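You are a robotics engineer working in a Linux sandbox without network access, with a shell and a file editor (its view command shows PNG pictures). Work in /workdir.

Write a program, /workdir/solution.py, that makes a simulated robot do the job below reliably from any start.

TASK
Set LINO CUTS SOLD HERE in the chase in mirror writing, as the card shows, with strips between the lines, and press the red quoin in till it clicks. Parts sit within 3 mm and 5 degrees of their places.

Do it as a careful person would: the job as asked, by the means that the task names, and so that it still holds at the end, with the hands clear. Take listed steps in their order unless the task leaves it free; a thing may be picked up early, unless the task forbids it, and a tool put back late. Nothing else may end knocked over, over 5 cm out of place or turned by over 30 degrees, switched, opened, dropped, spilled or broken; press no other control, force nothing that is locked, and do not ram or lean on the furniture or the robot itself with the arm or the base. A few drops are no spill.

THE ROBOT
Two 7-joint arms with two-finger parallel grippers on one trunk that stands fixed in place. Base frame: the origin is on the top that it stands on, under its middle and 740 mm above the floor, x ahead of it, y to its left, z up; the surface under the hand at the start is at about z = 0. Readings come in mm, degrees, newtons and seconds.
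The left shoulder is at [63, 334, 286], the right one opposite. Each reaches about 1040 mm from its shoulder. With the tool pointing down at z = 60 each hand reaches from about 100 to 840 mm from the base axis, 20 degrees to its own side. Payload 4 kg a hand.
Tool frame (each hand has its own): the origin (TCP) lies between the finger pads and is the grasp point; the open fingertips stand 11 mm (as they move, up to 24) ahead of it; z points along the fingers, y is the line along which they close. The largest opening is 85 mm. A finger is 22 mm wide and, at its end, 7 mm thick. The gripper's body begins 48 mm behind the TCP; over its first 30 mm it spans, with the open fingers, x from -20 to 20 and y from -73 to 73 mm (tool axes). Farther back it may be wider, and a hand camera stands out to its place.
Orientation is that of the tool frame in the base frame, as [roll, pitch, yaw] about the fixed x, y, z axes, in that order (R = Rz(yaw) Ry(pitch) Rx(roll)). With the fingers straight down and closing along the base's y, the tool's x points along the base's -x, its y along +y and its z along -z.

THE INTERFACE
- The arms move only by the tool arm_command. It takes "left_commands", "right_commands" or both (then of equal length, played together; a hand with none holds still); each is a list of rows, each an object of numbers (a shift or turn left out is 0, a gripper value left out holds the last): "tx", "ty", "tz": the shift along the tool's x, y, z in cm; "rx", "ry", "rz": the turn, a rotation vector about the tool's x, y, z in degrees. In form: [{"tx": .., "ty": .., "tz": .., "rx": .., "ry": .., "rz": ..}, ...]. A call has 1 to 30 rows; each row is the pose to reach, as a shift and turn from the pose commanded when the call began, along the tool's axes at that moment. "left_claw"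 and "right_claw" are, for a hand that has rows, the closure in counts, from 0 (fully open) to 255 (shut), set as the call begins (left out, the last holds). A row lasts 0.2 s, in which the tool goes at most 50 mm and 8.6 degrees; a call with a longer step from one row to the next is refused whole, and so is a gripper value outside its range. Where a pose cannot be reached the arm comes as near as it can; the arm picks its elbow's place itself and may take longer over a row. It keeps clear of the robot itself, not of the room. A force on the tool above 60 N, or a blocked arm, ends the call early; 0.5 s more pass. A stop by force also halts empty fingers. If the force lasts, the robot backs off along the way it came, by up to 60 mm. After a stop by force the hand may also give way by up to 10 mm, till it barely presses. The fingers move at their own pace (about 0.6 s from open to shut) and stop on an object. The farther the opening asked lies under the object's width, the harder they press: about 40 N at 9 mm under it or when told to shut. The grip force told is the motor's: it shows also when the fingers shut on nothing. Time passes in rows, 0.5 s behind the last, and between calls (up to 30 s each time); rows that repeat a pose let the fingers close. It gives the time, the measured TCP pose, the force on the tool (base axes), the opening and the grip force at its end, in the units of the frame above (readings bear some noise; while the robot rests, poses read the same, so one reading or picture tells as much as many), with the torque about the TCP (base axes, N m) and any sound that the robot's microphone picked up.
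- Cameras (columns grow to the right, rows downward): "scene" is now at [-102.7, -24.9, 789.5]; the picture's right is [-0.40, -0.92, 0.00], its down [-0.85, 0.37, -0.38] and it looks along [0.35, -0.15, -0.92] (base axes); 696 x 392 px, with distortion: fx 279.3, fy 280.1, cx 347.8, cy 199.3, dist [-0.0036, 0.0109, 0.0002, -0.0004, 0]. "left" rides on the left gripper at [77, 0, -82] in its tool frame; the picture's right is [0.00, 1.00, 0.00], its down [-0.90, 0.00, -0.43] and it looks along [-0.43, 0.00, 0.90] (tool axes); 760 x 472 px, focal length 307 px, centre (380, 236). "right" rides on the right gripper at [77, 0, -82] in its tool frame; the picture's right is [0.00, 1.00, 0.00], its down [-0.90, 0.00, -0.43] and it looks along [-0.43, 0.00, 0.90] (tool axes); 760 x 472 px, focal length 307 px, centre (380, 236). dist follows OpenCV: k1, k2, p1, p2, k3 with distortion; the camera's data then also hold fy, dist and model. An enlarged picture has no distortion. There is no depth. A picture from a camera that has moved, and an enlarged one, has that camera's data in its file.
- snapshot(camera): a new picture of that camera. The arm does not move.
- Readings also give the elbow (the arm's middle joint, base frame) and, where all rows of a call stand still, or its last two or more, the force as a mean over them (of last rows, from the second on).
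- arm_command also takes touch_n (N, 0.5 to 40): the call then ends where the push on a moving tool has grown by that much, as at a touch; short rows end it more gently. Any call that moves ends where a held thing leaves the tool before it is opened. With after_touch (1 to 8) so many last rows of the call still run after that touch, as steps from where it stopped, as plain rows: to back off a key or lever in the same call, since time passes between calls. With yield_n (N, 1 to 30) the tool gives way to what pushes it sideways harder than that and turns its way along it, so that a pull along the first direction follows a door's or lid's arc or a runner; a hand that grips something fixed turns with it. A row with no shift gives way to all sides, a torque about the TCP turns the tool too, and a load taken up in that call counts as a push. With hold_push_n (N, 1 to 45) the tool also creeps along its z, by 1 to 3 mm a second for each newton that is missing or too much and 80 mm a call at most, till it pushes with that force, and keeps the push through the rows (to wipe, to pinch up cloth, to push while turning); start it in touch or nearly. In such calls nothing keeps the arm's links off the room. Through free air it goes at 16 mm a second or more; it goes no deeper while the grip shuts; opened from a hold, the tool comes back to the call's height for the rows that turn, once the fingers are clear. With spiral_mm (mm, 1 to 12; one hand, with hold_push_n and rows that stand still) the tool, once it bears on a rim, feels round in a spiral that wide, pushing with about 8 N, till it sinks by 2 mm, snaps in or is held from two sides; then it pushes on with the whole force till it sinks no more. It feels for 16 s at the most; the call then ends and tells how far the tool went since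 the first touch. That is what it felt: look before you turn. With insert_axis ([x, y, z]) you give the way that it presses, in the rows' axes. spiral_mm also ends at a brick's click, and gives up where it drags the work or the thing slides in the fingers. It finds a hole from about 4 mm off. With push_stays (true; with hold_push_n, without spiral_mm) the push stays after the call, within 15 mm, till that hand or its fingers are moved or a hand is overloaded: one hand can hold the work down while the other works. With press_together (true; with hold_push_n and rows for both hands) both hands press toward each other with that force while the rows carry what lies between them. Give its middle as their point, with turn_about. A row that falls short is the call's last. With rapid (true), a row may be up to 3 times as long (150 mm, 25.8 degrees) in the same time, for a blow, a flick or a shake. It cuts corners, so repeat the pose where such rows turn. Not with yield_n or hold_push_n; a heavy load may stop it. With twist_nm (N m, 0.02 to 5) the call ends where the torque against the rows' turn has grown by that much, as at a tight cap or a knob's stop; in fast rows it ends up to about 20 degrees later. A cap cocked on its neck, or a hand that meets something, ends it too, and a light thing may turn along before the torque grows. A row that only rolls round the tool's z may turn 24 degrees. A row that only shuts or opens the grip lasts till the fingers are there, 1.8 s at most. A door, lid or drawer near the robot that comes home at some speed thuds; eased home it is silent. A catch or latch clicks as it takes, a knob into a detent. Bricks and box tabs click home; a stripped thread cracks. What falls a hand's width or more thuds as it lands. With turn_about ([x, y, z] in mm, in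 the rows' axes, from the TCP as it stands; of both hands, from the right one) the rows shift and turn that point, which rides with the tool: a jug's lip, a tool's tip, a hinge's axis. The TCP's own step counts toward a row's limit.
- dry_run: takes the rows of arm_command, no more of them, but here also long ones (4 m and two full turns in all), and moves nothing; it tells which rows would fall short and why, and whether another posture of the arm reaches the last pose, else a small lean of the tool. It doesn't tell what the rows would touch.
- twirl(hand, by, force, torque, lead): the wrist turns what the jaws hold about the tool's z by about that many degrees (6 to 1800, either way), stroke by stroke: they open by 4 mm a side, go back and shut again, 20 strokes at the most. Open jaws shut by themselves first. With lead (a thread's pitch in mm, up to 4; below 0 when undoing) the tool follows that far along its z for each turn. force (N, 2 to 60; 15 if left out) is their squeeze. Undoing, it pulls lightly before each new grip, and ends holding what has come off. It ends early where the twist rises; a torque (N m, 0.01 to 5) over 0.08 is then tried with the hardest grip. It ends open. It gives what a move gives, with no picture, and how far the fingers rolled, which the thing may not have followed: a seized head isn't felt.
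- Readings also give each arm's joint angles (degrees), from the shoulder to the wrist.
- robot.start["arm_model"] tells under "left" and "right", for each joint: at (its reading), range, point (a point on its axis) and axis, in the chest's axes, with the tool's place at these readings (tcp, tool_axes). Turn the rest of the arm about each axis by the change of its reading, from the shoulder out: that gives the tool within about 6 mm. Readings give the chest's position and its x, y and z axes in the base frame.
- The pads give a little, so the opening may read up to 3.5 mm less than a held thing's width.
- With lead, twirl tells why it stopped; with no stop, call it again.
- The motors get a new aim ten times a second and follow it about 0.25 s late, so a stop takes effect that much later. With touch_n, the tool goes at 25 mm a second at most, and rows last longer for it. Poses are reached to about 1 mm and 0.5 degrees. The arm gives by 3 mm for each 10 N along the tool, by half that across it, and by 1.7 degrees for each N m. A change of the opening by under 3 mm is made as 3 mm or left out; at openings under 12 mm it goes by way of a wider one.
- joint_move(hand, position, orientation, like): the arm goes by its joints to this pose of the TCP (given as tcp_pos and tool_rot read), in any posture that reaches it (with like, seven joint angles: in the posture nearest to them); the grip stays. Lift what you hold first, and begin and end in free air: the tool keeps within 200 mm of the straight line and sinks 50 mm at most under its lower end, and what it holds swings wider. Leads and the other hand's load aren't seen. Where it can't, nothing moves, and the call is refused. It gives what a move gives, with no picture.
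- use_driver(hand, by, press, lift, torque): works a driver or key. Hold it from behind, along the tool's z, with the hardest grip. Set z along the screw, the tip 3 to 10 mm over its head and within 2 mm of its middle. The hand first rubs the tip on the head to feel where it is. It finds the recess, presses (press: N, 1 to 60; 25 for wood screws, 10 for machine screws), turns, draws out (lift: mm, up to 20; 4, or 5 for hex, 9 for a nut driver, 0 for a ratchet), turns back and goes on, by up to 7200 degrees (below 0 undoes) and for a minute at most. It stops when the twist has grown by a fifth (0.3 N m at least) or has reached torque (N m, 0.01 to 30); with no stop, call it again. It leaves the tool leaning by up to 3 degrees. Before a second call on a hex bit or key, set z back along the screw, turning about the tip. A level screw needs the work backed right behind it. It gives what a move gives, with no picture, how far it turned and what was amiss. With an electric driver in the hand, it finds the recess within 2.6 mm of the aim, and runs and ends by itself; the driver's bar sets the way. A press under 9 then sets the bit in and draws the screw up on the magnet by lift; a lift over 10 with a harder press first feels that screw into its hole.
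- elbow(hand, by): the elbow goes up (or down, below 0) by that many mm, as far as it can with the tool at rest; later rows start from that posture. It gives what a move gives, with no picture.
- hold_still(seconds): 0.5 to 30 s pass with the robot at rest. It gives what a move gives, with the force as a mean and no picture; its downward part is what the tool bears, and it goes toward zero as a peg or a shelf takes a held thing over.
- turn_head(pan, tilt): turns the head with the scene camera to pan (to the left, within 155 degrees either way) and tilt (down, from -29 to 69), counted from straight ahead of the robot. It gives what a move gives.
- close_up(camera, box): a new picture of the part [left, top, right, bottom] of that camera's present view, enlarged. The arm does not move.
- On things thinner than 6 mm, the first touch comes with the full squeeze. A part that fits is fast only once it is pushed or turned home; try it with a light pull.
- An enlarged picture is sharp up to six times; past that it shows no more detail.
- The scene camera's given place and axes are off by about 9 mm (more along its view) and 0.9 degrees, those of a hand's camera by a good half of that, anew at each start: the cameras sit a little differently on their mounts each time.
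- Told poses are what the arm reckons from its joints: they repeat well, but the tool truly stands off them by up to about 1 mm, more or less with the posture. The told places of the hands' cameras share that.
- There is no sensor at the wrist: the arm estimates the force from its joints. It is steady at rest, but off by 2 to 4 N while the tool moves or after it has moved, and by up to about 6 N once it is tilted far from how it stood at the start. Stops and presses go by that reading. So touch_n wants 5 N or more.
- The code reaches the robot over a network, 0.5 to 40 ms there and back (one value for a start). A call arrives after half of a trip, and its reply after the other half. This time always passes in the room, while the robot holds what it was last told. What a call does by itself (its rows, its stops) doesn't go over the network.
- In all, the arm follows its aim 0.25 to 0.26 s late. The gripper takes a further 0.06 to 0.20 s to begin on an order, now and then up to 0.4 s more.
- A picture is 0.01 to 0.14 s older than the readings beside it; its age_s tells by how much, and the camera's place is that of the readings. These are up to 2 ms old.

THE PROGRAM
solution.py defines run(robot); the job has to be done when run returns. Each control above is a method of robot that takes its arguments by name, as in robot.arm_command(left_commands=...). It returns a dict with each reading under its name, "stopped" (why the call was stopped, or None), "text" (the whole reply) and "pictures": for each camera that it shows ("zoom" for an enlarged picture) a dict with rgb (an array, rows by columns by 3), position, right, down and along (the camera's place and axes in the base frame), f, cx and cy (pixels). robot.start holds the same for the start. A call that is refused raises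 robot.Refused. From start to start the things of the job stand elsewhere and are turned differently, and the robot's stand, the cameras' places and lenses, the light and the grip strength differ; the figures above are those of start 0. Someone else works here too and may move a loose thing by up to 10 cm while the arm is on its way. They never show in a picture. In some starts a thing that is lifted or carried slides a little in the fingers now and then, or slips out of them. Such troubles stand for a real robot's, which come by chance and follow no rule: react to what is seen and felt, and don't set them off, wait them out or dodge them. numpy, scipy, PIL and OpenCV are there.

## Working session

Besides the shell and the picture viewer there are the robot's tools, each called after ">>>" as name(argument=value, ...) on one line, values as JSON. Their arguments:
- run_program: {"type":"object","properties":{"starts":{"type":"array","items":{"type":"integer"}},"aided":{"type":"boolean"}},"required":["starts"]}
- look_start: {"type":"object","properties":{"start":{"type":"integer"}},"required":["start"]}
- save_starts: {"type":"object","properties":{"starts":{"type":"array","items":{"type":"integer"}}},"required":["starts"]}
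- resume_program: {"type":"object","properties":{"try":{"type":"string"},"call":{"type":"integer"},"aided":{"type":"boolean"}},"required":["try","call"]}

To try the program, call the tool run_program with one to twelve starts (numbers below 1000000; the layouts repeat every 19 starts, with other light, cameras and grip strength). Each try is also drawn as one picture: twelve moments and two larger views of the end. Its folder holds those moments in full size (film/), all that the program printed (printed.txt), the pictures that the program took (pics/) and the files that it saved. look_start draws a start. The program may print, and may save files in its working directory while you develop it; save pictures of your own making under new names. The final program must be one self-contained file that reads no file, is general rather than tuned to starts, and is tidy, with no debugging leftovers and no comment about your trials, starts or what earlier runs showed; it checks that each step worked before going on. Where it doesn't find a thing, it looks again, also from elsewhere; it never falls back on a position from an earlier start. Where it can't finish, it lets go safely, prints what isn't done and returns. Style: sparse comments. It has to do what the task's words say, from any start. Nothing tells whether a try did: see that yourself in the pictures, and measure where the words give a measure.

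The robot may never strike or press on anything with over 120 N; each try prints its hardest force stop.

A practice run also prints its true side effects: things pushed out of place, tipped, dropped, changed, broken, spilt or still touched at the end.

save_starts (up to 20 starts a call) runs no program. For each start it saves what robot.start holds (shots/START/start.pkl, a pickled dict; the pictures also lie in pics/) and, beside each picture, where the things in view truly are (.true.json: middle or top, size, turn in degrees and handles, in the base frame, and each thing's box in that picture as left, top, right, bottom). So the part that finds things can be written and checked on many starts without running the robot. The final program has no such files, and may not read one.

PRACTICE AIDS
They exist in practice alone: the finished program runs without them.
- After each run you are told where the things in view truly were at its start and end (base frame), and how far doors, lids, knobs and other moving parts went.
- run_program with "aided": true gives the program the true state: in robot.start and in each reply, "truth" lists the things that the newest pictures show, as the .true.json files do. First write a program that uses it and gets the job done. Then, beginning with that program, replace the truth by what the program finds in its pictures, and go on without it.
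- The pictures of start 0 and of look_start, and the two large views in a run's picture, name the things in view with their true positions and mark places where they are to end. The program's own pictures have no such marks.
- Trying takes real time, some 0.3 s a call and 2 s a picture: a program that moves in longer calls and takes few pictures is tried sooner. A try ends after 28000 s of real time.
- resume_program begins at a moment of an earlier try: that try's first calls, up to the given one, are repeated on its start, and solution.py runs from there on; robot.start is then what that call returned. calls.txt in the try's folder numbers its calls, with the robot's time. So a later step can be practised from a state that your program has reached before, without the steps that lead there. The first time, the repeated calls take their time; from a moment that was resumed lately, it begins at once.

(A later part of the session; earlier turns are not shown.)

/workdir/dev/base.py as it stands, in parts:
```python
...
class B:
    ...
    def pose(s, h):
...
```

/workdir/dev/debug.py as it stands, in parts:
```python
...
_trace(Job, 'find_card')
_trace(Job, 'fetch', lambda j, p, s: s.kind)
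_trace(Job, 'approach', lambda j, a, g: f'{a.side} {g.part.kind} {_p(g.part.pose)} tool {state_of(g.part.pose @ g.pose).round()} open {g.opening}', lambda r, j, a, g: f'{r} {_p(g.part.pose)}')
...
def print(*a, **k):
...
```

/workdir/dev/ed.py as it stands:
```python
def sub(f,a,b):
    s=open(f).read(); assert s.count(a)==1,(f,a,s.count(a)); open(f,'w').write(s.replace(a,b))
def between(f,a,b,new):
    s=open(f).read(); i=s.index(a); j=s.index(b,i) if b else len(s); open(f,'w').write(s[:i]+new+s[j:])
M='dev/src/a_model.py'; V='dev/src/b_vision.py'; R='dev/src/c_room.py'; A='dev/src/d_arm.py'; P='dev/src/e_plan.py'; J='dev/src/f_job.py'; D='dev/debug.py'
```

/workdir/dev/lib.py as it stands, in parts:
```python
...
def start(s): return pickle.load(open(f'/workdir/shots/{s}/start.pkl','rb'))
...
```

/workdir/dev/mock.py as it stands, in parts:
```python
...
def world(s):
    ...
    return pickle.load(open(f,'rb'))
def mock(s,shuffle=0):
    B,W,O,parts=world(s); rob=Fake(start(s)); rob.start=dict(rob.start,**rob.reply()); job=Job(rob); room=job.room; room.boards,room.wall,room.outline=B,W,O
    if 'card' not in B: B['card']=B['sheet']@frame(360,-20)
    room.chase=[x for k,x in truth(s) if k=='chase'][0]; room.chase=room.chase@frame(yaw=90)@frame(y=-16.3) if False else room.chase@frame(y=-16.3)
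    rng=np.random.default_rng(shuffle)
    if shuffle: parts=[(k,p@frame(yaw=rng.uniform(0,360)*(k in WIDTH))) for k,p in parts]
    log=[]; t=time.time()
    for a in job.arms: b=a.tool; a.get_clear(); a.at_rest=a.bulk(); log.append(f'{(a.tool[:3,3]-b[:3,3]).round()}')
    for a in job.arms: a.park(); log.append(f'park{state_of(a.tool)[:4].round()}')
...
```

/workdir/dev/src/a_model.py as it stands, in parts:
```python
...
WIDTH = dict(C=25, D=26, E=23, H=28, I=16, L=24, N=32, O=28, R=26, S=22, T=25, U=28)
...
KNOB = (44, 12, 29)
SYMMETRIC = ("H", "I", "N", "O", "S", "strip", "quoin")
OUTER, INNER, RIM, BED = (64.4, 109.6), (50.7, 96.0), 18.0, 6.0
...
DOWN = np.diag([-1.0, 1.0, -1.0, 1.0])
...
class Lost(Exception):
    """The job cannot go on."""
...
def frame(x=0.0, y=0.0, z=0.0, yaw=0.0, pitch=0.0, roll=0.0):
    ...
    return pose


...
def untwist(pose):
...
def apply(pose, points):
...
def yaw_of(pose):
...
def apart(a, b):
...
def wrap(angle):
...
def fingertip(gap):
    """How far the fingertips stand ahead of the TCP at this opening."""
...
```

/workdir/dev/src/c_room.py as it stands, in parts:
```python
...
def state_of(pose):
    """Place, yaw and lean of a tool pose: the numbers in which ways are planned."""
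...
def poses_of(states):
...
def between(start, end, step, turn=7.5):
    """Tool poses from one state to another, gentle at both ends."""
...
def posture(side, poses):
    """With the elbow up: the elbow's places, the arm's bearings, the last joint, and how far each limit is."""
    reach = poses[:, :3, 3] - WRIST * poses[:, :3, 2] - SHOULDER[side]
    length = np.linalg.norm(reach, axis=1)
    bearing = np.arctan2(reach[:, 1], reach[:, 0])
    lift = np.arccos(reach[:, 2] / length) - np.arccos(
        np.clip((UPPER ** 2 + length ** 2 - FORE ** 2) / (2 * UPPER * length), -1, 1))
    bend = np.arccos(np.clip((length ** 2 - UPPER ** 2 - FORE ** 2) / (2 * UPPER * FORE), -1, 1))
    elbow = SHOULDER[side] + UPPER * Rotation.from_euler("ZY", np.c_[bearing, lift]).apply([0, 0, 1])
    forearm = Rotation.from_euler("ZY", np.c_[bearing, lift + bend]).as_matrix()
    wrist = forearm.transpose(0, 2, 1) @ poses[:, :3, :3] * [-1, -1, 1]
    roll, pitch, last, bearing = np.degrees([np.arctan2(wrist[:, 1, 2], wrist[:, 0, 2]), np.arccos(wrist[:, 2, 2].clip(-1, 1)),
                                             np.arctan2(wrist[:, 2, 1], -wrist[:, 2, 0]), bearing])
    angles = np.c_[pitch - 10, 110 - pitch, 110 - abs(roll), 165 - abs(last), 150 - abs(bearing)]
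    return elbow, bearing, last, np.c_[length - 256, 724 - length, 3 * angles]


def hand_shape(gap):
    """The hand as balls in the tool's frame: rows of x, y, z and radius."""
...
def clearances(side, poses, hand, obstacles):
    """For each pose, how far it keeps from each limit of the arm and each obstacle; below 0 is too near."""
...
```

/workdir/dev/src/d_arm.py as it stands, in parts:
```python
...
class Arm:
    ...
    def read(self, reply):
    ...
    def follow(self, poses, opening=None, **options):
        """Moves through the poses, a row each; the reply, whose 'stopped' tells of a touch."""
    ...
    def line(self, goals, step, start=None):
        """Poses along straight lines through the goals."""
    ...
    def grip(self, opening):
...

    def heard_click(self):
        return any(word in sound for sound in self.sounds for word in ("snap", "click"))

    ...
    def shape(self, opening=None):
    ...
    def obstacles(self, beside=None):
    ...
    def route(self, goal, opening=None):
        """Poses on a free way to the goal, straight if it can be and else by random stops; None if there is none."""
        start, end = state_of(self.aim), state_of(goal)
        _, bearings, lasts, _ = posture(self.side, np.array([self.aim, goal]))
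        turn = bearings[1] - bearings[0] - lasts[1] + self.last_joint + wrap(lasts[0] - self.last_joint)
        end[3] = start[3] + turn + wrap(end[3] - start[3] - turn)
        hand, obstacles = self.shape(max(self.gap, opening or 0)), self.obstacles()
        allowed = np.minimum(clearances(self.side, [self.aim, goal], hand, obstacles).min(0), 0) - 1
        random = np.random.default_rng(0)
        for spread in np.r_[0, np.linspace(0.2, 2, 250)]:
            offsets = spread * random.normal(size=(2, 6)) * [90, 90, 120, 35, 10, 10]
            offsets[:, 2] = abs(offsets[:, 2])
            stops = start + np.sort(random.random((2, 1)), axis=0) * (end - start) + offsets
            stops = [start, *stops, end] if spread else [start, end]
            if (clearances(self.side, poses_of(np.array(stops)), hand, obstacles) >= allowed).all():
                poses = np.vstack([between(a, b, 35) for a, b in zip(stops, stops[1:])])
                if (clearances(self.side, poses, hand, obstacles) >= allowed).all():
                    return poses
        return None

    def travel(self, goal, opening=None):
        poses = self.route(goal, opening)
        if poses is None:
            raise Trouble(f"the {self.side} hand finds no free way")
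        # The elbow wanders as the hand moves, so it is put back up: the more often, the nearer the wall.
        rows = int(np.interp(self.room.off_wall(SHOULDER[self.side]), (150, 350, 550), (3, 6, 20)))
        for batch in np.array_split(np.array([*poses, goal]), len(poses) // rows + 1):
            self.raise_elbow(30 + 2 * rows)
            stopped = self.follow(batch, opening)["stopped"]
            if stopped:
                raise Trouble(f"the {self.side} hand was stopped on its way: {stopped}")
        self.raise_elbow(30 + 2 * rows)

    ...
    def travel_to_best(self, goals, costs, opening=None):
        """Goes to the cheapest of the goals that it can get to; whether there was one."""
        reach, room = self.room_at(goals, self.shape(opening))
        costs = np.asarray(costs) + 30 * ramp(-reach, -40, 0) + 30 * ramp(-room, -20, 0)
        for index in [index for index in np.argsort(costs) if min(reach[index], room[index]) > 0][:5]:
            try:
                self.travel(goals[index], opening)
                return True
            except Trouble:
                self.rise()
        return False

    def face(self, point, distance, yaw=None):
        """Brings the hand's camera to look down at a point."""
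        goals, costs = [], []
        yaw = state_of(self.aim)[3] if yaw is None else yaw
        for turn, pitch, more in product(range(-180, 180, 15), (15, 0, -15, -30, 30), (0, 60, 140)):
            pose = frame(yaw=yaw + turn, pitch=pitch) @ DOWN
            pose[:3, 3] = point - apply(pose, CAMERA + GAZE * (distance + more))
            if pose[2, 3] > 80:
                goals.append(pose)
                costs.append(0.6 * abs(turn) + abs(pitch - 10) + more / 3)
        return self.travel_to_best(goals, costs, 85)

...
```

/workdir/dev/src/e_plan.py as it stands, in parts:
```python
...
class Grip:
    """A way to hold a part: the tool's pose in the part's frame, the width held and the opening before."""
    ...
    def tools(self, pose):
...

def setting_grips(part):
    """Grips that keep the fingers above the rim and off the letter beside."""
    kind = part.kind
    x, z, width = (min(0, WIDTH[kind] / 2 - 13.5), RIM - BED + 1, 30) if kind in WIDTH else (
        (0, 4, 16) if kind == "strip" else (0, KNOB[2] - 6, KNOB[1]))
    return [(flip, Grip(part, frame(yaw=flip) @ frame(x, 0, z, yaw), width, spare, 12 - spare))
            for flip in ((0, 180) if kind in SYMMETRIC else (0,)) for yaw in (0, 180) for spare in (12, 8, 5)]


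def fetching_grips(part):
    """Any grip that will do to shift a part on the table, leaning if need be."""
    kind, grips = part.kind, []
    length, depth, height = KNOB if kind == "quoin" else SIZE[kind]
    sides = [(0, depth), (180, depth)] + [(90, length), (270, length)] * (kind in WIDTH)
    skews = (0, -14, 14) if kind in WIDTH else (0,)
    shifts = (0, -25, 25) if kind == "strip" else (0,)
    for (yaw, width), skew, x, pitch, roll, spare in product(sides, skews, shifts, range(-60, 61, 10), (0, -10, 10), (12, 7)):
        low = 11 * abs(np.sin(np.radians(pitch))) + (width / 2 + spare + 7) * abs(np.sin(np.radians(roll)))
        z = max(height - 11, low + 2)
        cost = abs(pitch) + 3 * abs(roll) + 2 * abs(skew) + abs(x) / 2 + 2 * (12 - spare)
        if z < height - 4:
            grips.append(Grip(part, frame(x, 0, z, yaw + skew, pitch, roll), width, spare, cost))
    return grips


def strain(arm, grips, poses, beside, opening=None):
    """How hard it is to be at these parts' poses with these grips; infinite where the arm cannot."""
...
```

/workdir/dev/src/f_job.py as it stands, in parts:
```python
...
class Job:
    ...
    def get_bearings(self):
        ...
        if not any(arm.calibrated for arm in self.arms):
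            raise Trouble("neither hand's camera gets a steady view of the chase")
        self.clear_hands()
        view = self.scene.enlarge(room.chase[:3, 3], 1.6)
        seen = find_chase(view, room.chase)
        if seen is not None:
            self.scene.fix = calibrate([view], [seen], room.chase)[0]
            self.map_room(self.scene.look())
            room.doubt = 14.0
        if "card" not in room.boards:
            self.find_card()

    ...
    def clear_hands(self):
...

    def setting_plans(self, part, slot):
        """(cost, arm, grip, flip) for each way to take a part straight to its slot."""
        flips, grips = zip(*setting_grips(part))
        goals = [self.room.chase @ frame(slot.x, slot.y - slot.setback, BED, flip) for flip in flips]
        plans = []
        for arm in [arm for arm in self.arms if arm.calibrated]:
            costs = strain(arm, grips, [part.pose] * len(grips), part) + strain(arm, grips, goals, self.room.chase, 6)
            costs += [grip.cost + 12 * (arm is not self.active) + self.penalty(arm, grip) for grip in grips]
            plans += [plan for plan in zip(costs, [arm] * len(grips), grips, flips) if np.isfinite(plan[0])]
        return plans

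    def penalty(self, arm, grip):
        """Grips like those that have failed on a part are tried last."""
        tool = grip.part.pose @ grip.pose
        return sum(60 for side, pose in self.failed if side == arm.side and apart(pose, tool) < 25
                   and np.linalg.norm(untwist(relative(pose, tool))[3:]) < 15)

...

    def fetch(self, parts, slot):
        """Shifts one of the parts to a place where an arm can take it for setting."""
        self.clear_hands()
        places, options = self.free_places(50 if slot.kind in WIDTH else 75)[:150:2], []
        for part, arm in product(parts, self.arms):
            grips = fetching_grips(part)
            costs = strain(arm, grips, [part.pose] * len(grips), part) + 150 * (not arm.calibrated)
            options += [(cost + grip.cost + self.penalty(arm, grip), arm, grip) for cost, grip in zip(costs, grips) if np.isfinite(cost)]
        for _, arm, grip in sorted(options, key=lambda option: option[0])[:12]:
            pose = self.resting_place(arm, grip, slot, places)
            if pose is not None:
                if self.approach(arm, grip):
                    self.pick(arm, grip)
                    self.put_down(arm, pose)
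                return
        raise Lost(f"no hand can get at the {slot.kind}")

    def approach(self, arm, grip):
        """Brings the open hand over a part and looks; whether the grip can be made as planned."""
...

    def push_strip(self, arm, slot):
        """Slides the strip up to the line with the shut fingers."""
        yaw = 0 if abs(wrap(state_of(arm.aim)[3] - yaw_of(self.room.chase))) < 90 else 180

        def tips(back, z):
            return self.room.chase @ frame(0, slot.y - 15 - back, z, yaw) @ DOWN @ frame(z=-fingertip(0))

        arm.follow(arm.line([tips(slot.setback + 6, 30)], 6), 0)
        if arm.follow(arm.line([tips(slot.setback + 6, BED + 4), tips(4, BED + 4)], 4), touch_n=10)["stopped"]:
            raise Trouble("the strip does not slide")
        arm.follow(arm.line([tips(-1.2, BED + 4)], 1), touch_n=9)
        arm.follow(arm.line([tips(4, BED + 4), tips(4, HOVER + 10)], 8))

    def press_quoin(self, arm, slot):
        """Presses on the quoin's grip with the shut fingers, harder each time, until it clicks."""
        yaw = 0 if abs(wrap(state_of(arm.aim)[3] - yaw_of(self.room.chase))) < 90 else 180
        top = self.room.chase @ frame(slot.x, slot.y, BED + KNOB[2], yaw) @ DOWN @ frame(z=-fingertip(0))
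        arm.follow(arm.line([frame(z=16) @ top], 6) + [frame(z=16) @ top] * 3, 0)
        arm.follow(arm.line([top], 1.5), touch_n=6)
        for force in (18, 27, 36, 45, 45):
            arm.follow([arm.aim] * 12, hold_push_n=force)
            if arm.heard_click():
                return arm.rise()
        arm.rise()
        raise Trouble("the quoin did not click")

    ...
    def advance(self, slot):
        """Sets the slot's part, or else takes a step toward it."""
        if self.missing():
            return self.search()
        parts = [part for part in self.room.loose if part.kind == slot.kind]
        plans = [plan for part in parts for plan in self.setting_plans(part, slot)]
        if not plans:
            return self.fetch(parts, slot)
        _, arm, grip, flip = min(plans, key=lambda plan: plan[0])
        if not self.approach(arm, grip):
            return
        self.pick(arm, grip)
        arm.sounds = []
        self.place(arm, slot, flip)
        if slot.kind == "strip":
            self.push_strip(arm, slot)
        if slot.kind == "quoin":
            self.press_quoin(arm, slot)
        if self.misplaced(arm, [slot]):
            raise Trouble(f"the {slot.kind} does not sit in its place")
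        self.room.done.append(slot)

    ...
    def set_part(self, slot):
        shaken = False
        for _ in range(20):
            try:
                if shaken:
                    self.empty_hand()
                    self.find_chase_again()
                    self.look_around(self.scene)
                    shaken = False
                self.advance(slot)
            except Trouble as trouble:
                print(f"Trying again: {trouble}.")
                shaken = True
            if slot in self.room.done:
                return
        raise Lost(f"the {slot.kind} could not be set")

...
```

View /workdir/pics/a.png

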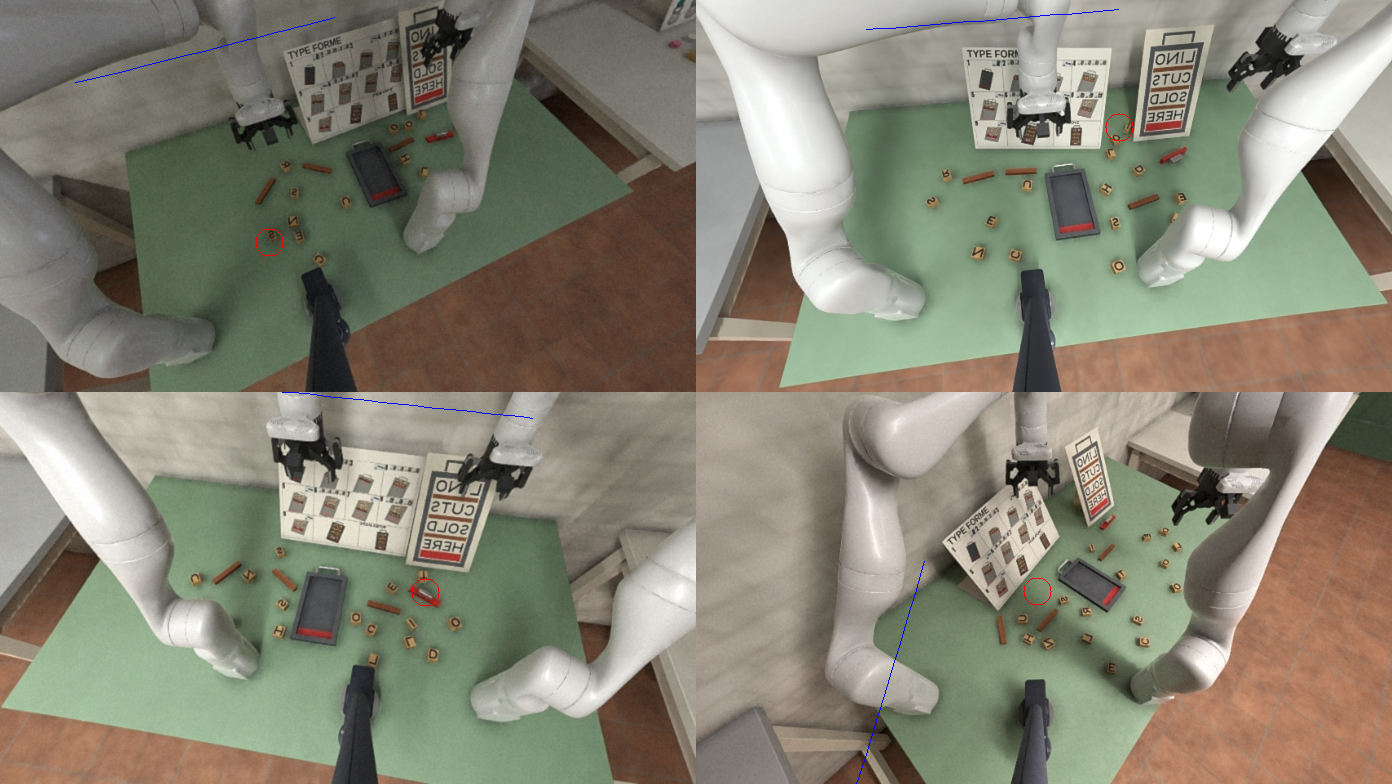

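```bash
cd /workdir; rm dev/world*.pkl; python3 - <<'E'
__name__='x'; exec(open('/workdir/dev/mock.py').read())
for s in range(19): print(len(world(s)[3]),end=' ')
E
cat > dev/mockall.sh <<'E'
export OMP_NUM_THREADS=1 OPENBLAS_NUM_THREADS=1
cd /workdir; a=""; b=""; i=0
for x in "$@"; do if [ $((i%2)) = 0 ]; then a="$a $x"; else b="$b $x"; fi; i=$((i+1)); done
python3 dev/mock.py $a > /tmp/a.txt 2>&1 &
python3 dev/mock.py $b > /tmp/b.txt 2>&1; wait
cat /tmp/a.txt /tmp/b.txt | sed -e 's/park\[ *135. *-\?610. *400. *-\?15.\]//g' -e 's/\[-\?0. -\?0. -\?0.\]//g' | cut -c1-600 | sort -n
E
bash dev/mockall.sh 1 3 4 5 8 13 14 18 0 7
```

```text
20 18 17 15 18 16 18 16 17 17 15 16 18 18 18 17 17 21 19 

                                                                                                                                                         ~~~~~~~~~~~~~~~~~~~~~~~~~~~~~~~~~~~~~~~~~~~~^^^
         ~~~~^^^^^^^^^^^^^^^^^^^^^
         ~~~~~~~~~~~~^^^^^^
    except Lost as e: log.append(f'!!!{e} {[p.pose[:2,3].round() for p in room.loose if p.kind==slot.kind]}'); room.done.append(slot); room.loose.remove([p for p in room.loose if p.kind==slot.kind][0])
    raise Lost(f"the {slot.kind} could not be set")
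    try: job.set_part(slot)
    try: mock(int(s),int(sh or 0))
  File "/workdir/dev/mock.py", line 75, in mock
  File "/workdir/dev/mock.py", line 76, in mock
  File "/workdir/dev/mock.py", line 82, in <module>
  File "/workdir/dev/src/f_job.py", line 372, in set_part
0     cal5 cal5 lL/10 lL lI/10 lI rN/10 rN lO ls rC rU lT rS rs rS rO rO rL/20 rL rD rs - lE lR lE rq | rows 2624 calls 316 cpu 16
During handling of the above exception, another exception occurred:
IndexError: list index out of range
Lost: the S could not be set
Traceback (most recent call last):
Traceback (most recent call last):
1  [ 0. 30.  0.]   cal5 cal5 rL rI lN lO ls rC/22 rC lU rT/10 rT rS rs rS/10 rS rO rL rD ls lH lE - - lq | rows 2371 calls 278 cpu 10
3     cal5 cal5 - - rN rO/20 lO ls lC lU rT lS ls lS/20 lS rO/10 lO - rD rs/20 ls lH/10 lH lE lR - - | rows 2338 calls 270 cpu 14
4     cal5 cal5 rL lI lN rO ls lC/10 lC lU rT rS ls rS/10 lS rO lO rL/10 lL lD ls/10 ls - lE lR - rq/10 lq | rows 2747 calls 324 cpu 14
5     cal5 cal5 rL - rN rO rs rC/10 rC lU - lS ls !!!no hand can get at the S [array([241.,  69.])] rO lO rL/20 lL - rs/10 ls rH/10 lH rE lE lR - rq lq | rows 2706 calls 304 cpu 45
8     cal5 cal5 lL/20 lL !!!no hand can get at the I [array([ 545., -381.])] rN/10 rN rO/14 rO ls lC lU rT/30 rT rS ls lS lO/40 lO - rD ls lH lE lR - - | rows 2354 calls 280 cpu 15
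13   park[333. 231. 400.  70.]  cal5 cal5 rL rI lN rO rs lC/10 rC rU rT rS rs lS rO lL rD rs - rE lR - rq | rows 2273 calls 320 cpu 7
14  [ 0. 30.  0.]   cal5 cal5 lL lI lN rO rs rC lU lT rT rS rs lS lO lL/10 rL lD/10 rD rs - rE - - !!!no hand can get at the quoin [array([ 331., -155.])] | rows 2441 calls 274 cpu 39
```

```bash
cd /workdir; python3 - <<'E'
exec(open('dev/ed.py').read())
sub('dev/mock.py',"room.loose.remove([p for p in room.loose if p.kind==slot.kind][0])","hook(job,slot); room.loose=[p for p in room.loose if p not in [p for p in room.loose if p.kind==slot.kind][:1]]; job.left.held=job.right.held=None")
sub('dev/mock.py',"def mock(s,","def hook(job,slot): pass\ndef mock(s,")
E
cat > dev/t15.py <<'E'
__name__='x'; exec(open('/workdir/dev/mock.py').read())
import builtins; pr=builtins.print
def hook(job,slot):
    for part in [p for p in job.room.loose if p.kind==slot.kind]:
        pr(slot.kind,untwist(part.pose)[[0,1,5]],'slot',apply(job.room.chase,(slot.x,slot.y,0)))
        for arm in job.arms:
            g=fetching_grips(part); c=strain(arm,g,[part.pose]*len(g),part); pr(arm.side,'fetch grips',np.isfinite(c).sum())
            gaps=np.array([clearances(arm.side,x.tools(part.pose),hand_shape(x.opening),arm.obstacles(part)).min(0) for x in g]); b=gaps.min(1).argmax(); pr('  best',state_of(part.pose@g[b].pose).round(),gaps[b].min().round(1),gaps[b].argmin())
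            fl,gs=zip(*setting_grips(part)); goals=[job.room.chase@frame(slot.x,slot.y-slot.setback,BED,f) for f in fl]
            for x,q in list(zip(gs,goals))[::3]:
                cl=clearances(arm.side,x.tools(q),hand_shape(x.width+6),arm.obstacles(job.room.chase)).min(0); pr('  at slot',state_of(q@x.pose)[3].round(),cl.min().round(1),cl.argmin())
for s in sys.argv[1:]: mock(int(s))
E
export OMP_NUM_THREADS=1 OPENBLAS_NUM_THREADS=1; python3 dev/t15.py 5 8 > /tmp/a.txt & python3 dev/t15.py 14 18 > /tmp/b.txt; wait; cut -c1-900 /tmp/a.txt /tmp/b.txt
```

```text
S [241.  69. -89.] slot [ 296.  -349.7    0. ]
left fetch grips 347
  best [241.  69.  33. 105.   0.   0.] 11.5 54
  at slot -94.0 -1.4 1
  at slot 86.0 -1.4 1
  at slot -94.0 -1.4 1
  at slot 86.0 -1.4 1
right fetch grips 423
  best [241.  69.  33. 105.   0.   0.] 11.5 54
  at slot -94.0 -10.0 0
  at slot 86.0 -10.0 0
  at slot -94.0 -10.0 0
  at slot 86.0 -10.0 0
5 [0. 0. 0.] [0. 0. 0.] park[135. 610. 400. -15.] park[ 135. -610.  400.   15.] cal5 cal5 rL - rN rO rs rC/10 rC lU - lS ls !!!no hand can get at the S [array([241.,  69.])] rO lO rL/20 lL - rs/10 ls rH/10 lH rE lE lR - rq lq | rows 2706 calls 304 cpu 46
I [ 545. -381.   59.] slot [ 365.31 -154.43    0.  ]
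left fetch grips 0
  best [ 531. -373.   31.  -41.  -20.  -36.] -8.8 14
  at slot -88.0 18.6 45
  at slot 92.0 18.6 45
  at slot -88.0 18.6 45
  at slot 92.0 18.6 45
right fetch grips 0
  best [ 536. -372.   30.  135.  -21.  -21.] -9.1 14
  at slot -88.0 18.6 45
  at slot 92.0 18.6 45
  at slot -88.0 18.6 45
  at slot 92.0 18.6 45
8 [0. 0. 0.] [0. 0. 0.] park[135. 610. 400. -15.] park[ 135. -610.  400.   15.] cal5 cal5 lL/20 lL !!!no hand can get at the I [array([ 545., -381.])] rN/10 rN rO/14 rO ls lC lU rT/30 rT rS ls lS lO/40 lO - rD ls lH lE lR - - | rows 2354 calls 280 cpu 17
quoin [ 330.63 -155.26   66.52] slot [166.7 149.3   0. ]
left fetch grips 102
  best [ 331. -155.   43.   67.    0.   -0.] 18.5 57
  at slot -90.0 -32.3 0
  at slot 90.0 -32.3 0
  at slot -90.0 -32.3 0
  at slot 90.0 -32.3 0
right fetch grips 58
  best [ 331. -155.   43.   67.    0.   -0.] 18.5 57
  at slot -90.0 -0.2 7
  at slot 90.0 -7.3 5
  at slot -90.0 -0.2 7
  at slot 90.0 -7.3 5
14 [0. 0. 0.] [ 0. 30.  0.] park[135. 610. 400. -15.] park[ 135. -610.  400.   15.] cal5 cal5 lL lI lN rO rs rC lU lT rT rS rs lS lO lL/10 rL lD/10 rD rs - rE - - !!!no hand can get at the quoin [array([ 331., -155.])] | rows 2441 calls 274 cpu 39
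18 [0. 0. 0.] [0. 0. 0.] park[333. 231. 400.  70.] park[ 135. -610.  400.   15.] cal5 cal5 lL rI lN/20 lN rO rs lC/20 lC rU rT rS/20 lS ls lS/30 <Trying again: the left hand finds no free way.> <Trying again: the left hand finds no free way.> <Trying again: the left hand finds no free way.> <Trying again: the left hand finds no free way.> <Trying again: the left hand finds no free way.> <Trying again: the left hand finds no free way.> <Trying again: the left hand finds no free way.> <Trying again: the left hand finds no free way.> <Trying again: the left hand finds no free way.> <Trying again: the left hand finds no free way.> <Trying again: the left hand finds no free way.> <Trying again: the left hand finds no free way.> <Trying again: the left hand finds no free way.> <Trying again: the left hand finds no free way.> <Trying again: the left hand finds no free way.> <Trying again: the l
```

```bash
cd /workdir; python3 - <<'E'
import pickle
d=pickle.load(open('/workdir/shots/0/start.pkl','rb'))
print([j['range'] for j in d['arm_model']['left']['joints']] if 'joints' in d['arm_model']['left'] else d['arm_model']['left'])
E
cat > dev/t16.py <<'E'
__name__='x'; exec(open('/workdir/dev/mock.py').read())
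import builtins; pr=builtins.print
_r=Arm.route; n=[0]
def route(self,goal,opening=None):
    r=_r(self,goal,opening)
    if r is None and n[0]<3:
        n[0]+=1; pr(self.side,state_of(self.aim).round(),state_of(goal).round(),'held',bool(self.held),[x.round() for x in posture(self.side,np.array([self.aim,goal]))[1:3]])
        a,b=state_of(self.aim),state_of(goal); b[3]=a[3]+wrap(b[3]-a[3])
        c=clearances(self.side,between(a,b,35),self.shape(),self.obstacles()); pr(c.min(1).round(),c.argmin(1))
    return r
Arm.route=route
for s in sys.argv[1:]: mock(int(s))
E
python3 dev/t16.py 18 | cut -c1-400
cat > solution.py <<'E'
import numpy as np
def run(robot):
    s = robot.start
    pos = np.array(s["left_tcp_pos"])
    for bearing in (-50, 0):
        for r in (260, 245, 230, 215, 200, 185):
            g = np.array([60 + r*np.cos(np.radians(bearing)), 330 + r*np.sin(np.radians(bearing)), 37]); d = (g - pos)/10
            rep = robot.dry_run(left_commands=[dict(tx=-d[0], ty=d[1], tz=-d[2])])
            print(bearing, r, rep["text"][:260].replace("\n", " "))
    for r in (715, 725, 730, 735):
        g = np.array([60 + r*np.cos(-1.0), 330 + r*np.sin(-1.0), 37]); d = (g - pos)/10
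        print(r, robot.dry_run(left_commands=[dict(tx=-d[0], ty=d[1], tz=-d[2])])["text"][:200].replace("\n", " "))
E
```

```text
{'at': [33.66, 22.38, -20.79, 72.81, 7.76, 86.2, 126.5], 'range': [[-175.0, 175.0], [-126.0, 126.0], [-175.0, 175.0], [2.0, 145.0], [-175.0, 175.0], [-117.0, 117.0], [-175.0, 175.0]], 'point': [[60.0, 330.0, -128.3], [63.0, 334.5, 0.0], [133.2, 295.4, 194.6], [194.8, 247.2, 390.0], [313.4, 76.2, 376.9], [376.1, -8.9, 369.9], [375.9, -9.0, 202.4]], 'axis': [[0.0, 0.0, -1.0], [0.5542, 0.8324, 0.0], [0.3169, -0.211, 0.9247], [0.7913, 0.5963, -0.1351], [0.5932, -0.8023, -0.0667], [0.8041, 0.5945, -0.0004], [-0.0005, 0.0001, -1.0]], 'slides': [False, False, False, False, False, False, False], 'tcp': [375.8, -9.0, 60.4], 'tool_axes': [[-1.0, 0.0004, 0.0005], [0.0004, 1.0, 0.0001], [-0.0005, 0.0001, -1.0]]}
left [  2. 115.  72. -11.  -6. -29.] [ 336. -169.   72. -150.  -15.   26.] held True [array([-139.,  -46.]), array([ 15., -58.])]
[  1.  -8. -17. -26. -35. -43. -44. -42. -40. -34. -20.  -6. -29.  -0.  14.  15.  16.  18.  20.  22.  20.  16.  17.  20.  19.  19.  18.  18.] [ 7  7  7  7  7  7  7  7  7  7  7  7  5  5 19 19 20 20 20 20 17 17 17 17  8  8  8  8]
left [  2. 115.  72. -11.  -6. -29.] [ 336. -169.   72. -150.  -15.   26.] held True [array([-139.,  -46.]), array([ 15., -58.])]
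[  1.  -8. -17. -26. -35. -43. -44. -42. -40. -34. -20.  -6. -29.  -0.  14.  15.  16.  18.  20.  22.  20.  16.  17.  20.  19.  19.  18.  18.] [ 7  7  7  7  7  7  7  7  7  7  7  7  5  5 19 19 20 20 20 20 17 17 17 17  8  8  8  8]
left [  2. 115.  72. -11.  -6. -29.] [ 336. -169.   72. -150.  -15.   26.] held True [array([-139.,  -46.]), array([ 15., -58.])]
[  1.  -8. -17. -26. -35. -43. -44. -42. -40. -34. -20.  -6. -29.  -0.  14.  15.  16.  18.  20.  22.  20.  16.  17.  20.  19.  19.  18.  18.] [ 7  7  7  7  7  7  7  7  7  7  7  7  5  5 19 19 20 20 20 20 17 17 17 17  8  8  8  8]
18 [0. 0. 0.] [0. 0. 0.] park[333. 231. 400.  70.] park[ 135. -610.  400.   15.] cal5 cal5 lL rI lN/20 lN rO rs lC/20 lC rU rT rS/20 lS ls lS/30 <Trying again: the left hand finds no free way.> <Trying again: the left hand finds no free way.> <Trying again: the left hand finds no free way.> <Trying again: the left hand finds no free way.> <Trying again: the left hand finds no free way.> <Trying ag
```

>>> run_program(starts=[0])

```text
start 0: the program ran to its end; ended at 0 s after 16 calls; force stops 0; side effects: none; picture: runs/014_start0/film.png
truly, at the start (base frame, mm): type chase middle [247.0, -77.0, 9.0], turned -95.0 degrees; letter l block middle [176.0, -346.0, 12.0], turned -63.0 degrees; letter i block middle [137.0, -196.0, 12.0], turned 11.0 degrees; letter n block middle [124.0, 182.0, 12.0], turned -32.0 degrees; letter o block middle [290.0, -315.0, 12.0], turned -100.0 degrees; spacing strip middle [322.0, 67.0, 6.0], turned 34.0 degrees; letter c block middle [187.0, 132.0, 12.0], turned -141.0 degrees; letter u block middle [247.0, 195.0, 12.0], turned 163.0 degrees; letter t block middle [353.0, -313.0, 12.0], turned -9.0 degrees; letter s block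 middle [300.0, 253.0, 12.0], turned -160.0 degrees; spacing strip middle [381.0, 151.0, 6.0], turned -170.0 degrees; letter s block middle [178.0, 75.0, 12.0], turned -136.0 degrees; letter o block middle [488.0, -319.0, 12.0], turned 8.0 degrees; letter l block middle [243.0, -437.0, 12.0], turned 101.0 degrees; letter d block middle [314.0, -370.0, 12.0], turned -176.0 degrees; spacing strip middle [391.0, -228.0, 6.0], turned -62.0 degrees
truly, at the end (base frame, mm): type chase middle [247.0, -77.0, 9.0], turned -95.0 degrees; letter l block middle [176.0, -346.0, 12.0], turned -63.0 degrees; letter i block middle [137.0, -196.0, 12.0], turned 11.0 degrees; letter n block middle [124.0, 182.0, 12.0], turned -32.0 degrees; letter o block middle [290.0, -315.0, 12.0], turned -100.0 degrees; spacing strip middle [322.0, 67.0, 6.0], turned 34.0 degrees; letter c block middle [187.0, 132.0, 12.0], turned -141.0 degrees; letter u block middle [247.0, 195.0, 12.0], turned 163.0 degrees; letter t block middle [353.0, -313.0, 12.0], turned -9.0 degrees; letter s block middle [300.0, 253.0, 12.0], turned -160.0 degrees; spacing strip middle [381.0, 151.0, 6.0], turned -170.0 degrees; letter s block middle [178.0, 75.0, 12.0], turned -136.0 degrees; letter o block middle [488.0, -319.0, 12.0], turned 8.0 degrees; letter l block middle [243.0, -437.0, 12.0], turned 101.0 degrees; letter d block middle [314.0, -370.0, 12.0], turned -176.0 degrees; spacing strip middle [391.0, -228.0, 6.0], turned -62.0 degrees
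-50 260 every row is in reach
-50 245 every row is in reach
-50 230 every row is in reach
-50 215 left hand would fall short: row 1 (row 1: joint 4 at its end (1 is at the shoulder); short by 20.0 mm and 0.0 degrees; no clear posture reaches the last pose from here; it does with the tool turned by [0.0, 15.0, 0.0] degrees about the base axes)
-50 200 left hand would fall short: row 1 (row 1: joint 4 at its end (1 is at the shoulder); short by 33.0 mm and 0.0 degrees; no clear posture reaches the last pose from here; it does with the tool turned by [0.0, 15.0, 0.0] degrees about the base axes)
-50 185 left hand would fall short: row 1 (row 1: joint 4 at its end (1 is at the shoulder); short by 51.0 mm and 0.0 degrees; no clear posture reaches the last pose from here; it does with the tool turned by [0.0, 15.0, 0.0] degrees about the base axes)
0 260 every row is in reach
0 245 every row is in reach
0 230 every row is in reach
0 215 left hand would fall short: row 1 (row 1: joint 4 at its end (1 is at the shoulder); short by 32.0 mm and 0.0 degrees; no clear posture reaches the last pose from here; it does with the tool turned by [-15.0, 0.0, 0.0] degrees about the base axes)
0 200 left hand would fall short: row 1 (row 1: joint 4 at its end (1 is at the shoulder); short by 56.0 mm and 0.0 degrees; no clear posture reaches the last pose from here; it does with the tool turned by [-11.0, 11.0, 0.0] degrees about the base axes)
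0 185 left hand would fall short: row 1 (row 1: joint 4 at its end (1 is at the shoulder); short by 70.0 mm and 0.0 degrees; no clear posture reaches the last pose from here; it does with the tool turned by [-11.0, 11.0, 0.0] degrees about the base axes)
715 every row is in reach
725 every row is in reach
730 every row is in reach
735 every row is in reach
```

```bash
cd /workdir; python3 - <<'E'
exec(open('dev/ed.py').read())
sub(R,"np.c_[length - 256, 724 - length, 3 * angles]","np.c_[length - 251, 727 - length, 3 * angles]")
between(A,"        random = np.random.default_rng(0)","    def travel(",'''
        def free(a, b):
            return (clearances(self.side, between(a, b, 35), hand, obstacles) >= allowed).all()

        def extend(ways, stop):
            nearest = sorted(ways[1:], key=lambda way: np.linalg.norm(way[-1] - stop))[:2]
            return next((way + [stop] for way in ways[:1] + nearest if free(way[-1], stop)), None)

        if free(start, end):
            return between(start, end, 35)
        random, trees = np.random.default_rng(0), ([[start]], [[end]])
        for spread in np.linspace(0.2, 2, 500):
            offset = spread * random.normal(size=6) * [90, 90, 60 * spread, 35, 10, 10]
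            offset[2] = abs(offset[2])
            stop = start + random.uniform(-0.2, 1.2, 3).clip(0, 1)[[0, 0, 0, 1, 2, 2]] * (end - start) + offset
            if (clearances(self.side, poses_of(stop[None]), hand, obstacles) >= allowed).all():
                ways = [extend(tree, stop) for tree in trees]
                if all(ways):
                    stops = ways[0] + ways[1][-2::-1]
                    return np.vstack([between(a, b, 35) for a, b in zip(stops, stops[1:])])
                for tree, way in zip(trees, ways):
                    tree += [way] if way else []
        return None

''')
between(P,"def setting_grips","def fetching_grips",'''def setting_grips(part, lean):
    """Grips that keep the fingers above the rim and off the letter beside."""
    kind, grips = part.kind, []
    for flip, yaw, pitch, spare in product((0, 180) if kind in SYMMETRIC else (0,), (0, 180), {lean, -lean}, (12, 8, 5)):
        slope = np.sin(np.radians(pitch))
        if kind in WIDTH:
            x, z, width = min(0, WIDTH[kind] / 2 - 13.5 - 8 * max(slope, 0)), RIM - BED + 1 + 11 * abs(slope), 30
        else:
            x, z, width = (0, 4 + 5 * abs(slope), 16) if kind == "strip" else (0, KNOB[2] - 6, KNOB[1])
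        tips = frame(yaw=flip) @ frame(x, 0, z, pitch=pitch) @ frame(yaw=yaw)
        grips.append((flip, Grip(part, tips, width, spare, 12 - spare)))
    return grips


''')
between(J,"    def setting_plans","    def penalty",'''    def setting_plans(self, part, slot):
        """(cost, arm, grip, flip) for each way to take a part straight to its slot, leaning only if the slot needs it."""
        for lean in (0, 6, 12, 18):
            flips, grips = zip(*setting_grips(part, lean))
            goals = [self.room.chase @ frame(slot.x, slot.y - slot.setback, BED, flip) for flip in flips]
            at_slot = {arm: strain(arm, grips, goals, self.room.chase, 6) for arm in self.arms if arm.calibrated}
            if np.isfinite(list(at_slot.values())).any():
                break
        plans = []
        for arm, costs in at_slot.items():
            costs += strain(arm, grips, [part.pose] * len(grips), part)
            costs += [grip.cost + 12 * (arm is not self.active) + self.penalty(arm, grip) for grip in grips]
            plans += [plan for plan in zip(costs, [arm] * len(grips), grips, flips) if np.isfinite(plan[0])]
        return plans

''')
sub(J,'''    def fetch(self, parts, slot):
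        """Shifts one of the parts to a place where an arm can take it for setting."""
        self.clear_hands()
''','''    def fetch(self, parts):
        """Tries to shift one of the parts to where an arm can take it for setting; whether there is a way."""
        self.clear_hands()
        slot = next(slot for slot in self.slots if slot not in self.room.done and slot.kind == parts[0].kind)
''')
sub(J,'''                return
        raise Lost(f"no hand can get at the {slot.kind}")
''','''                return True
        return False

    def bring_near(self, parts):
        """Fetches one of the parts; if all are hemmed in, goes nearer to the boards or shifts a neighbour."""
        room = self.room
        if self.fetch(parts):
            return
        neighbours = [other for other in room.loose if other not in parts
                      and any(apart(other.pose, part.pose) < 90 for part in parts)]
        if any(self.fetch([other]) for other in neighbours):
            return
        if room.doubt < 2:
            raise Lost(f"no hand can get at the {parts[0].kind}")
        room.doubt -= 4.5
''')
sub(J,"return self.fetch(parts, slot)","return self.bring_near(parts)")
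sub(J,"            room.doubt = 14.0\n","")
sub(J,"        shaken = False\n        for _ in range(20):","        shaken, self.room.doubt = False, 14.0\n        for _ in range(20):")
between(J,"    def push_strip","        if arm.follow(arm.line([tips(slot.setback + 6, BED + 4)",'''    def push_strip(self, arm, slot):
        """Slides the strip up to the line with the shut fingers."""
        def tips(back, z):
            return arm.tips_at(apply(self.room.chase, (0, slot.y - 15 - back, z)))

        arm.follow(arm.line([tips(slot.setback + 6, 30)], 6), 0)
''')
sub(J,'''        yaw = 0 if abs(wrap(state_of(arm.aim)[3] - yaw_of(self.room.chase))) < 90 else 180
        top = self.room.chase @ frame(slot.x, slot.y, BED + KNOB[2], yaw) @ DOWN @ frame(z=-fingertip(0))
''','''        top = arm.tips_at(apply(self.room.chase @ slot.pose, (0, 0, KNOB[2])))
''')
sub(J,"arm.follow([arm.aim] * 12, hold_push_n=force)","arm.follow([arm.aim] * 12, hold_push_n=force, insert_axis=(-arm.aim[2, :3]).tolist())")
sub(A,"    def heard_click",'''    def tips_at(self, point):
        """The pose, turned as now, that has the lowest corner of the shut fingertips at the point's height."""
        shift = point - apply(self.aim, (0, 0, fingertip(0))) + (0, 0, 11 * abs(self.aim[2, 0]))
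        return frame(*shift) @ self.aim

    def heard_click''')
sub(D,"lambda j, p, s: s.kind)","lambda j, p: p[0].kind)")
E
bash dev/mockall.sh 5 8 14 18 0:1 2:1 9:1 12:1 17:1 13:1 18:1 8:1 5:1 14:1 4:1 3:1 | sed 's/ \[[-0-9. ]*\]//g'
```

```text
0     cal5 cal5 lL/10 lL lI/10 lI rN/10 rN lO ls rC rU lT rS rs rS rO rL/20 rL rD rs - lE lR lE rq | rows 2688 calls 312 cpu 12
2 park[799. 200. 470.  80.]  cal5 rL/20 rL rI rN rO rs rC rU rT rS rs rs rS rO/60 rO rL/30 rL rD rs/10 rs - rE rR - - | rows 2306 calls 282 cpu 9
3     cal5 cal5 - - rN rO/20 lO ls lC lU rT rS ls lS/20 lS lO/40 lO - rD ls lH/10 lH lE lR - - | rows 2156 calls 254 cpu 11
4     cal5 cal5 rL lI lN rO ls lC/10 lC lU rT rS ls rS/10 lS rO lO rL/10 lL lD ls/10 ls - lE lR - rq/10 lq | rows 2853 calls 329 cpu 12
5     cal5 cal5 rL - rN rO rs lC/10 rC lU - lS ls lS rO lO rL/20 lL - rs/10 ls rH/10 lH rE lE lR - rq lq | rows 2832 calls 317 cpu 13
5     cal5 cal5 rL - rN rO rs rC/10 rC lU - lS ls lS rO lO rL/20 lL - rs/10 ls rH/10 lH rE lE lR - rq lq | rows 2797 calls 315 cpu 13
8     cal5 cal5 lL/10 lL rO/10 rI/30 rI rN/10 rN rO ls lC lU lT/20 lT lS ls lS lO/40 lO - rD ls lH lE lR - - | rows 2450 calls 294 cpu 15
8     cal5 cal5 lL/20 lL rO/14 lI/41 lI rN/10 rN rO ls lC lU rT/30 rT rS ls lS lO/40 lO - rD ls lH lE lR - - | rows 2634 calls 306 cpu 15
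9 park[784. 136. 470.  75.]  cal5 rL rI/20 rI rN rO rs rC rU rT/20 rT rS rs rS/10 rS rO/50 rO rL rD rs - rE - - rq/31 rq | rows 2234 calls 280 cpu 9
12 park[927. 177. 470.  80.]  cal5 rL rI/20 rI rN rO rs rC rU rT rS rs rS rO/30 rO rL/50 rL rD rs rH rE/10 rE rR - - | rows 2287 calls 285 cpu 9
13   park[333. 231. 400.  70.]  cal5 cal5 rL rI lN rO rs lC/10 rC rU rT rS rs lS rO lL rD ls - rE lR - rq | rows 2454 calls 346 cpu 6
14    cal5 cal5 lL lI lN rO rs rC lU lT rT rS rs lS lO lL/10 rL lD/10 rD rs - rE - - rq/6 | rows 2565 calls 289 cpu 9
14    cal5 cal5 lL lI lN rO rs rC lU lT/10 rT rS rs lS lO rL/10 rL lD/10 rD rs - rE - - rq/6 | rows 2411 calls 281 cpu 10
17 park[937. 253. 470.  85.]  cal5 rL rI/30 rI rN rO rs rC rU rT/50 rT rS rs rS rO rL/20 rL rD/10 rD rs rH rE rR - rq/40 rq | rows 2629 calls 319 cpu 11
18   park[333. 231. 400.  70.]  cal5 cal5 lL rI lN/20 lN rO rs lC/20 lC rU rT rS/20 lS ls lS/30 <Trying again: the left hand finds no free way.> <Trying again: the left hand finds no free way.> <Trying again: the left hand finds no free way.> <Trying again: the left hand finds no free way.> <Trying again: the left hand finds no free way.> <Trying again: the left hand finds no free way.> <Trying again: the left hand finds no free way.> <Trying again: the left hand finds no free way.> <Trying again: the left hand finds no free way.> <Trying again: the left hand finds no free way.> <Trying again:
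18   park[333. 231. 400.  70.]  cal5 cal5 rL rI lN/20 lN rO rs lC/20 lC rU rT rS/10 lS ls lS/40 <Trying again: the left hand finds no free way.> <Trying again: the left hand finds no free way.> <Trying again: the left hand finds no free way.> <Trying again: the left hand finds no free way.> <Trying again: the left hand finds no free way.> <Trying again: the left hand finds no free way.> <Trying again: the left hand finds no free way.> <Trying again: the left hand finds no free way.> <Trying again: the left hand finds no free way.> <Trying again: the left hand finds no free way.> <Trying again:
```

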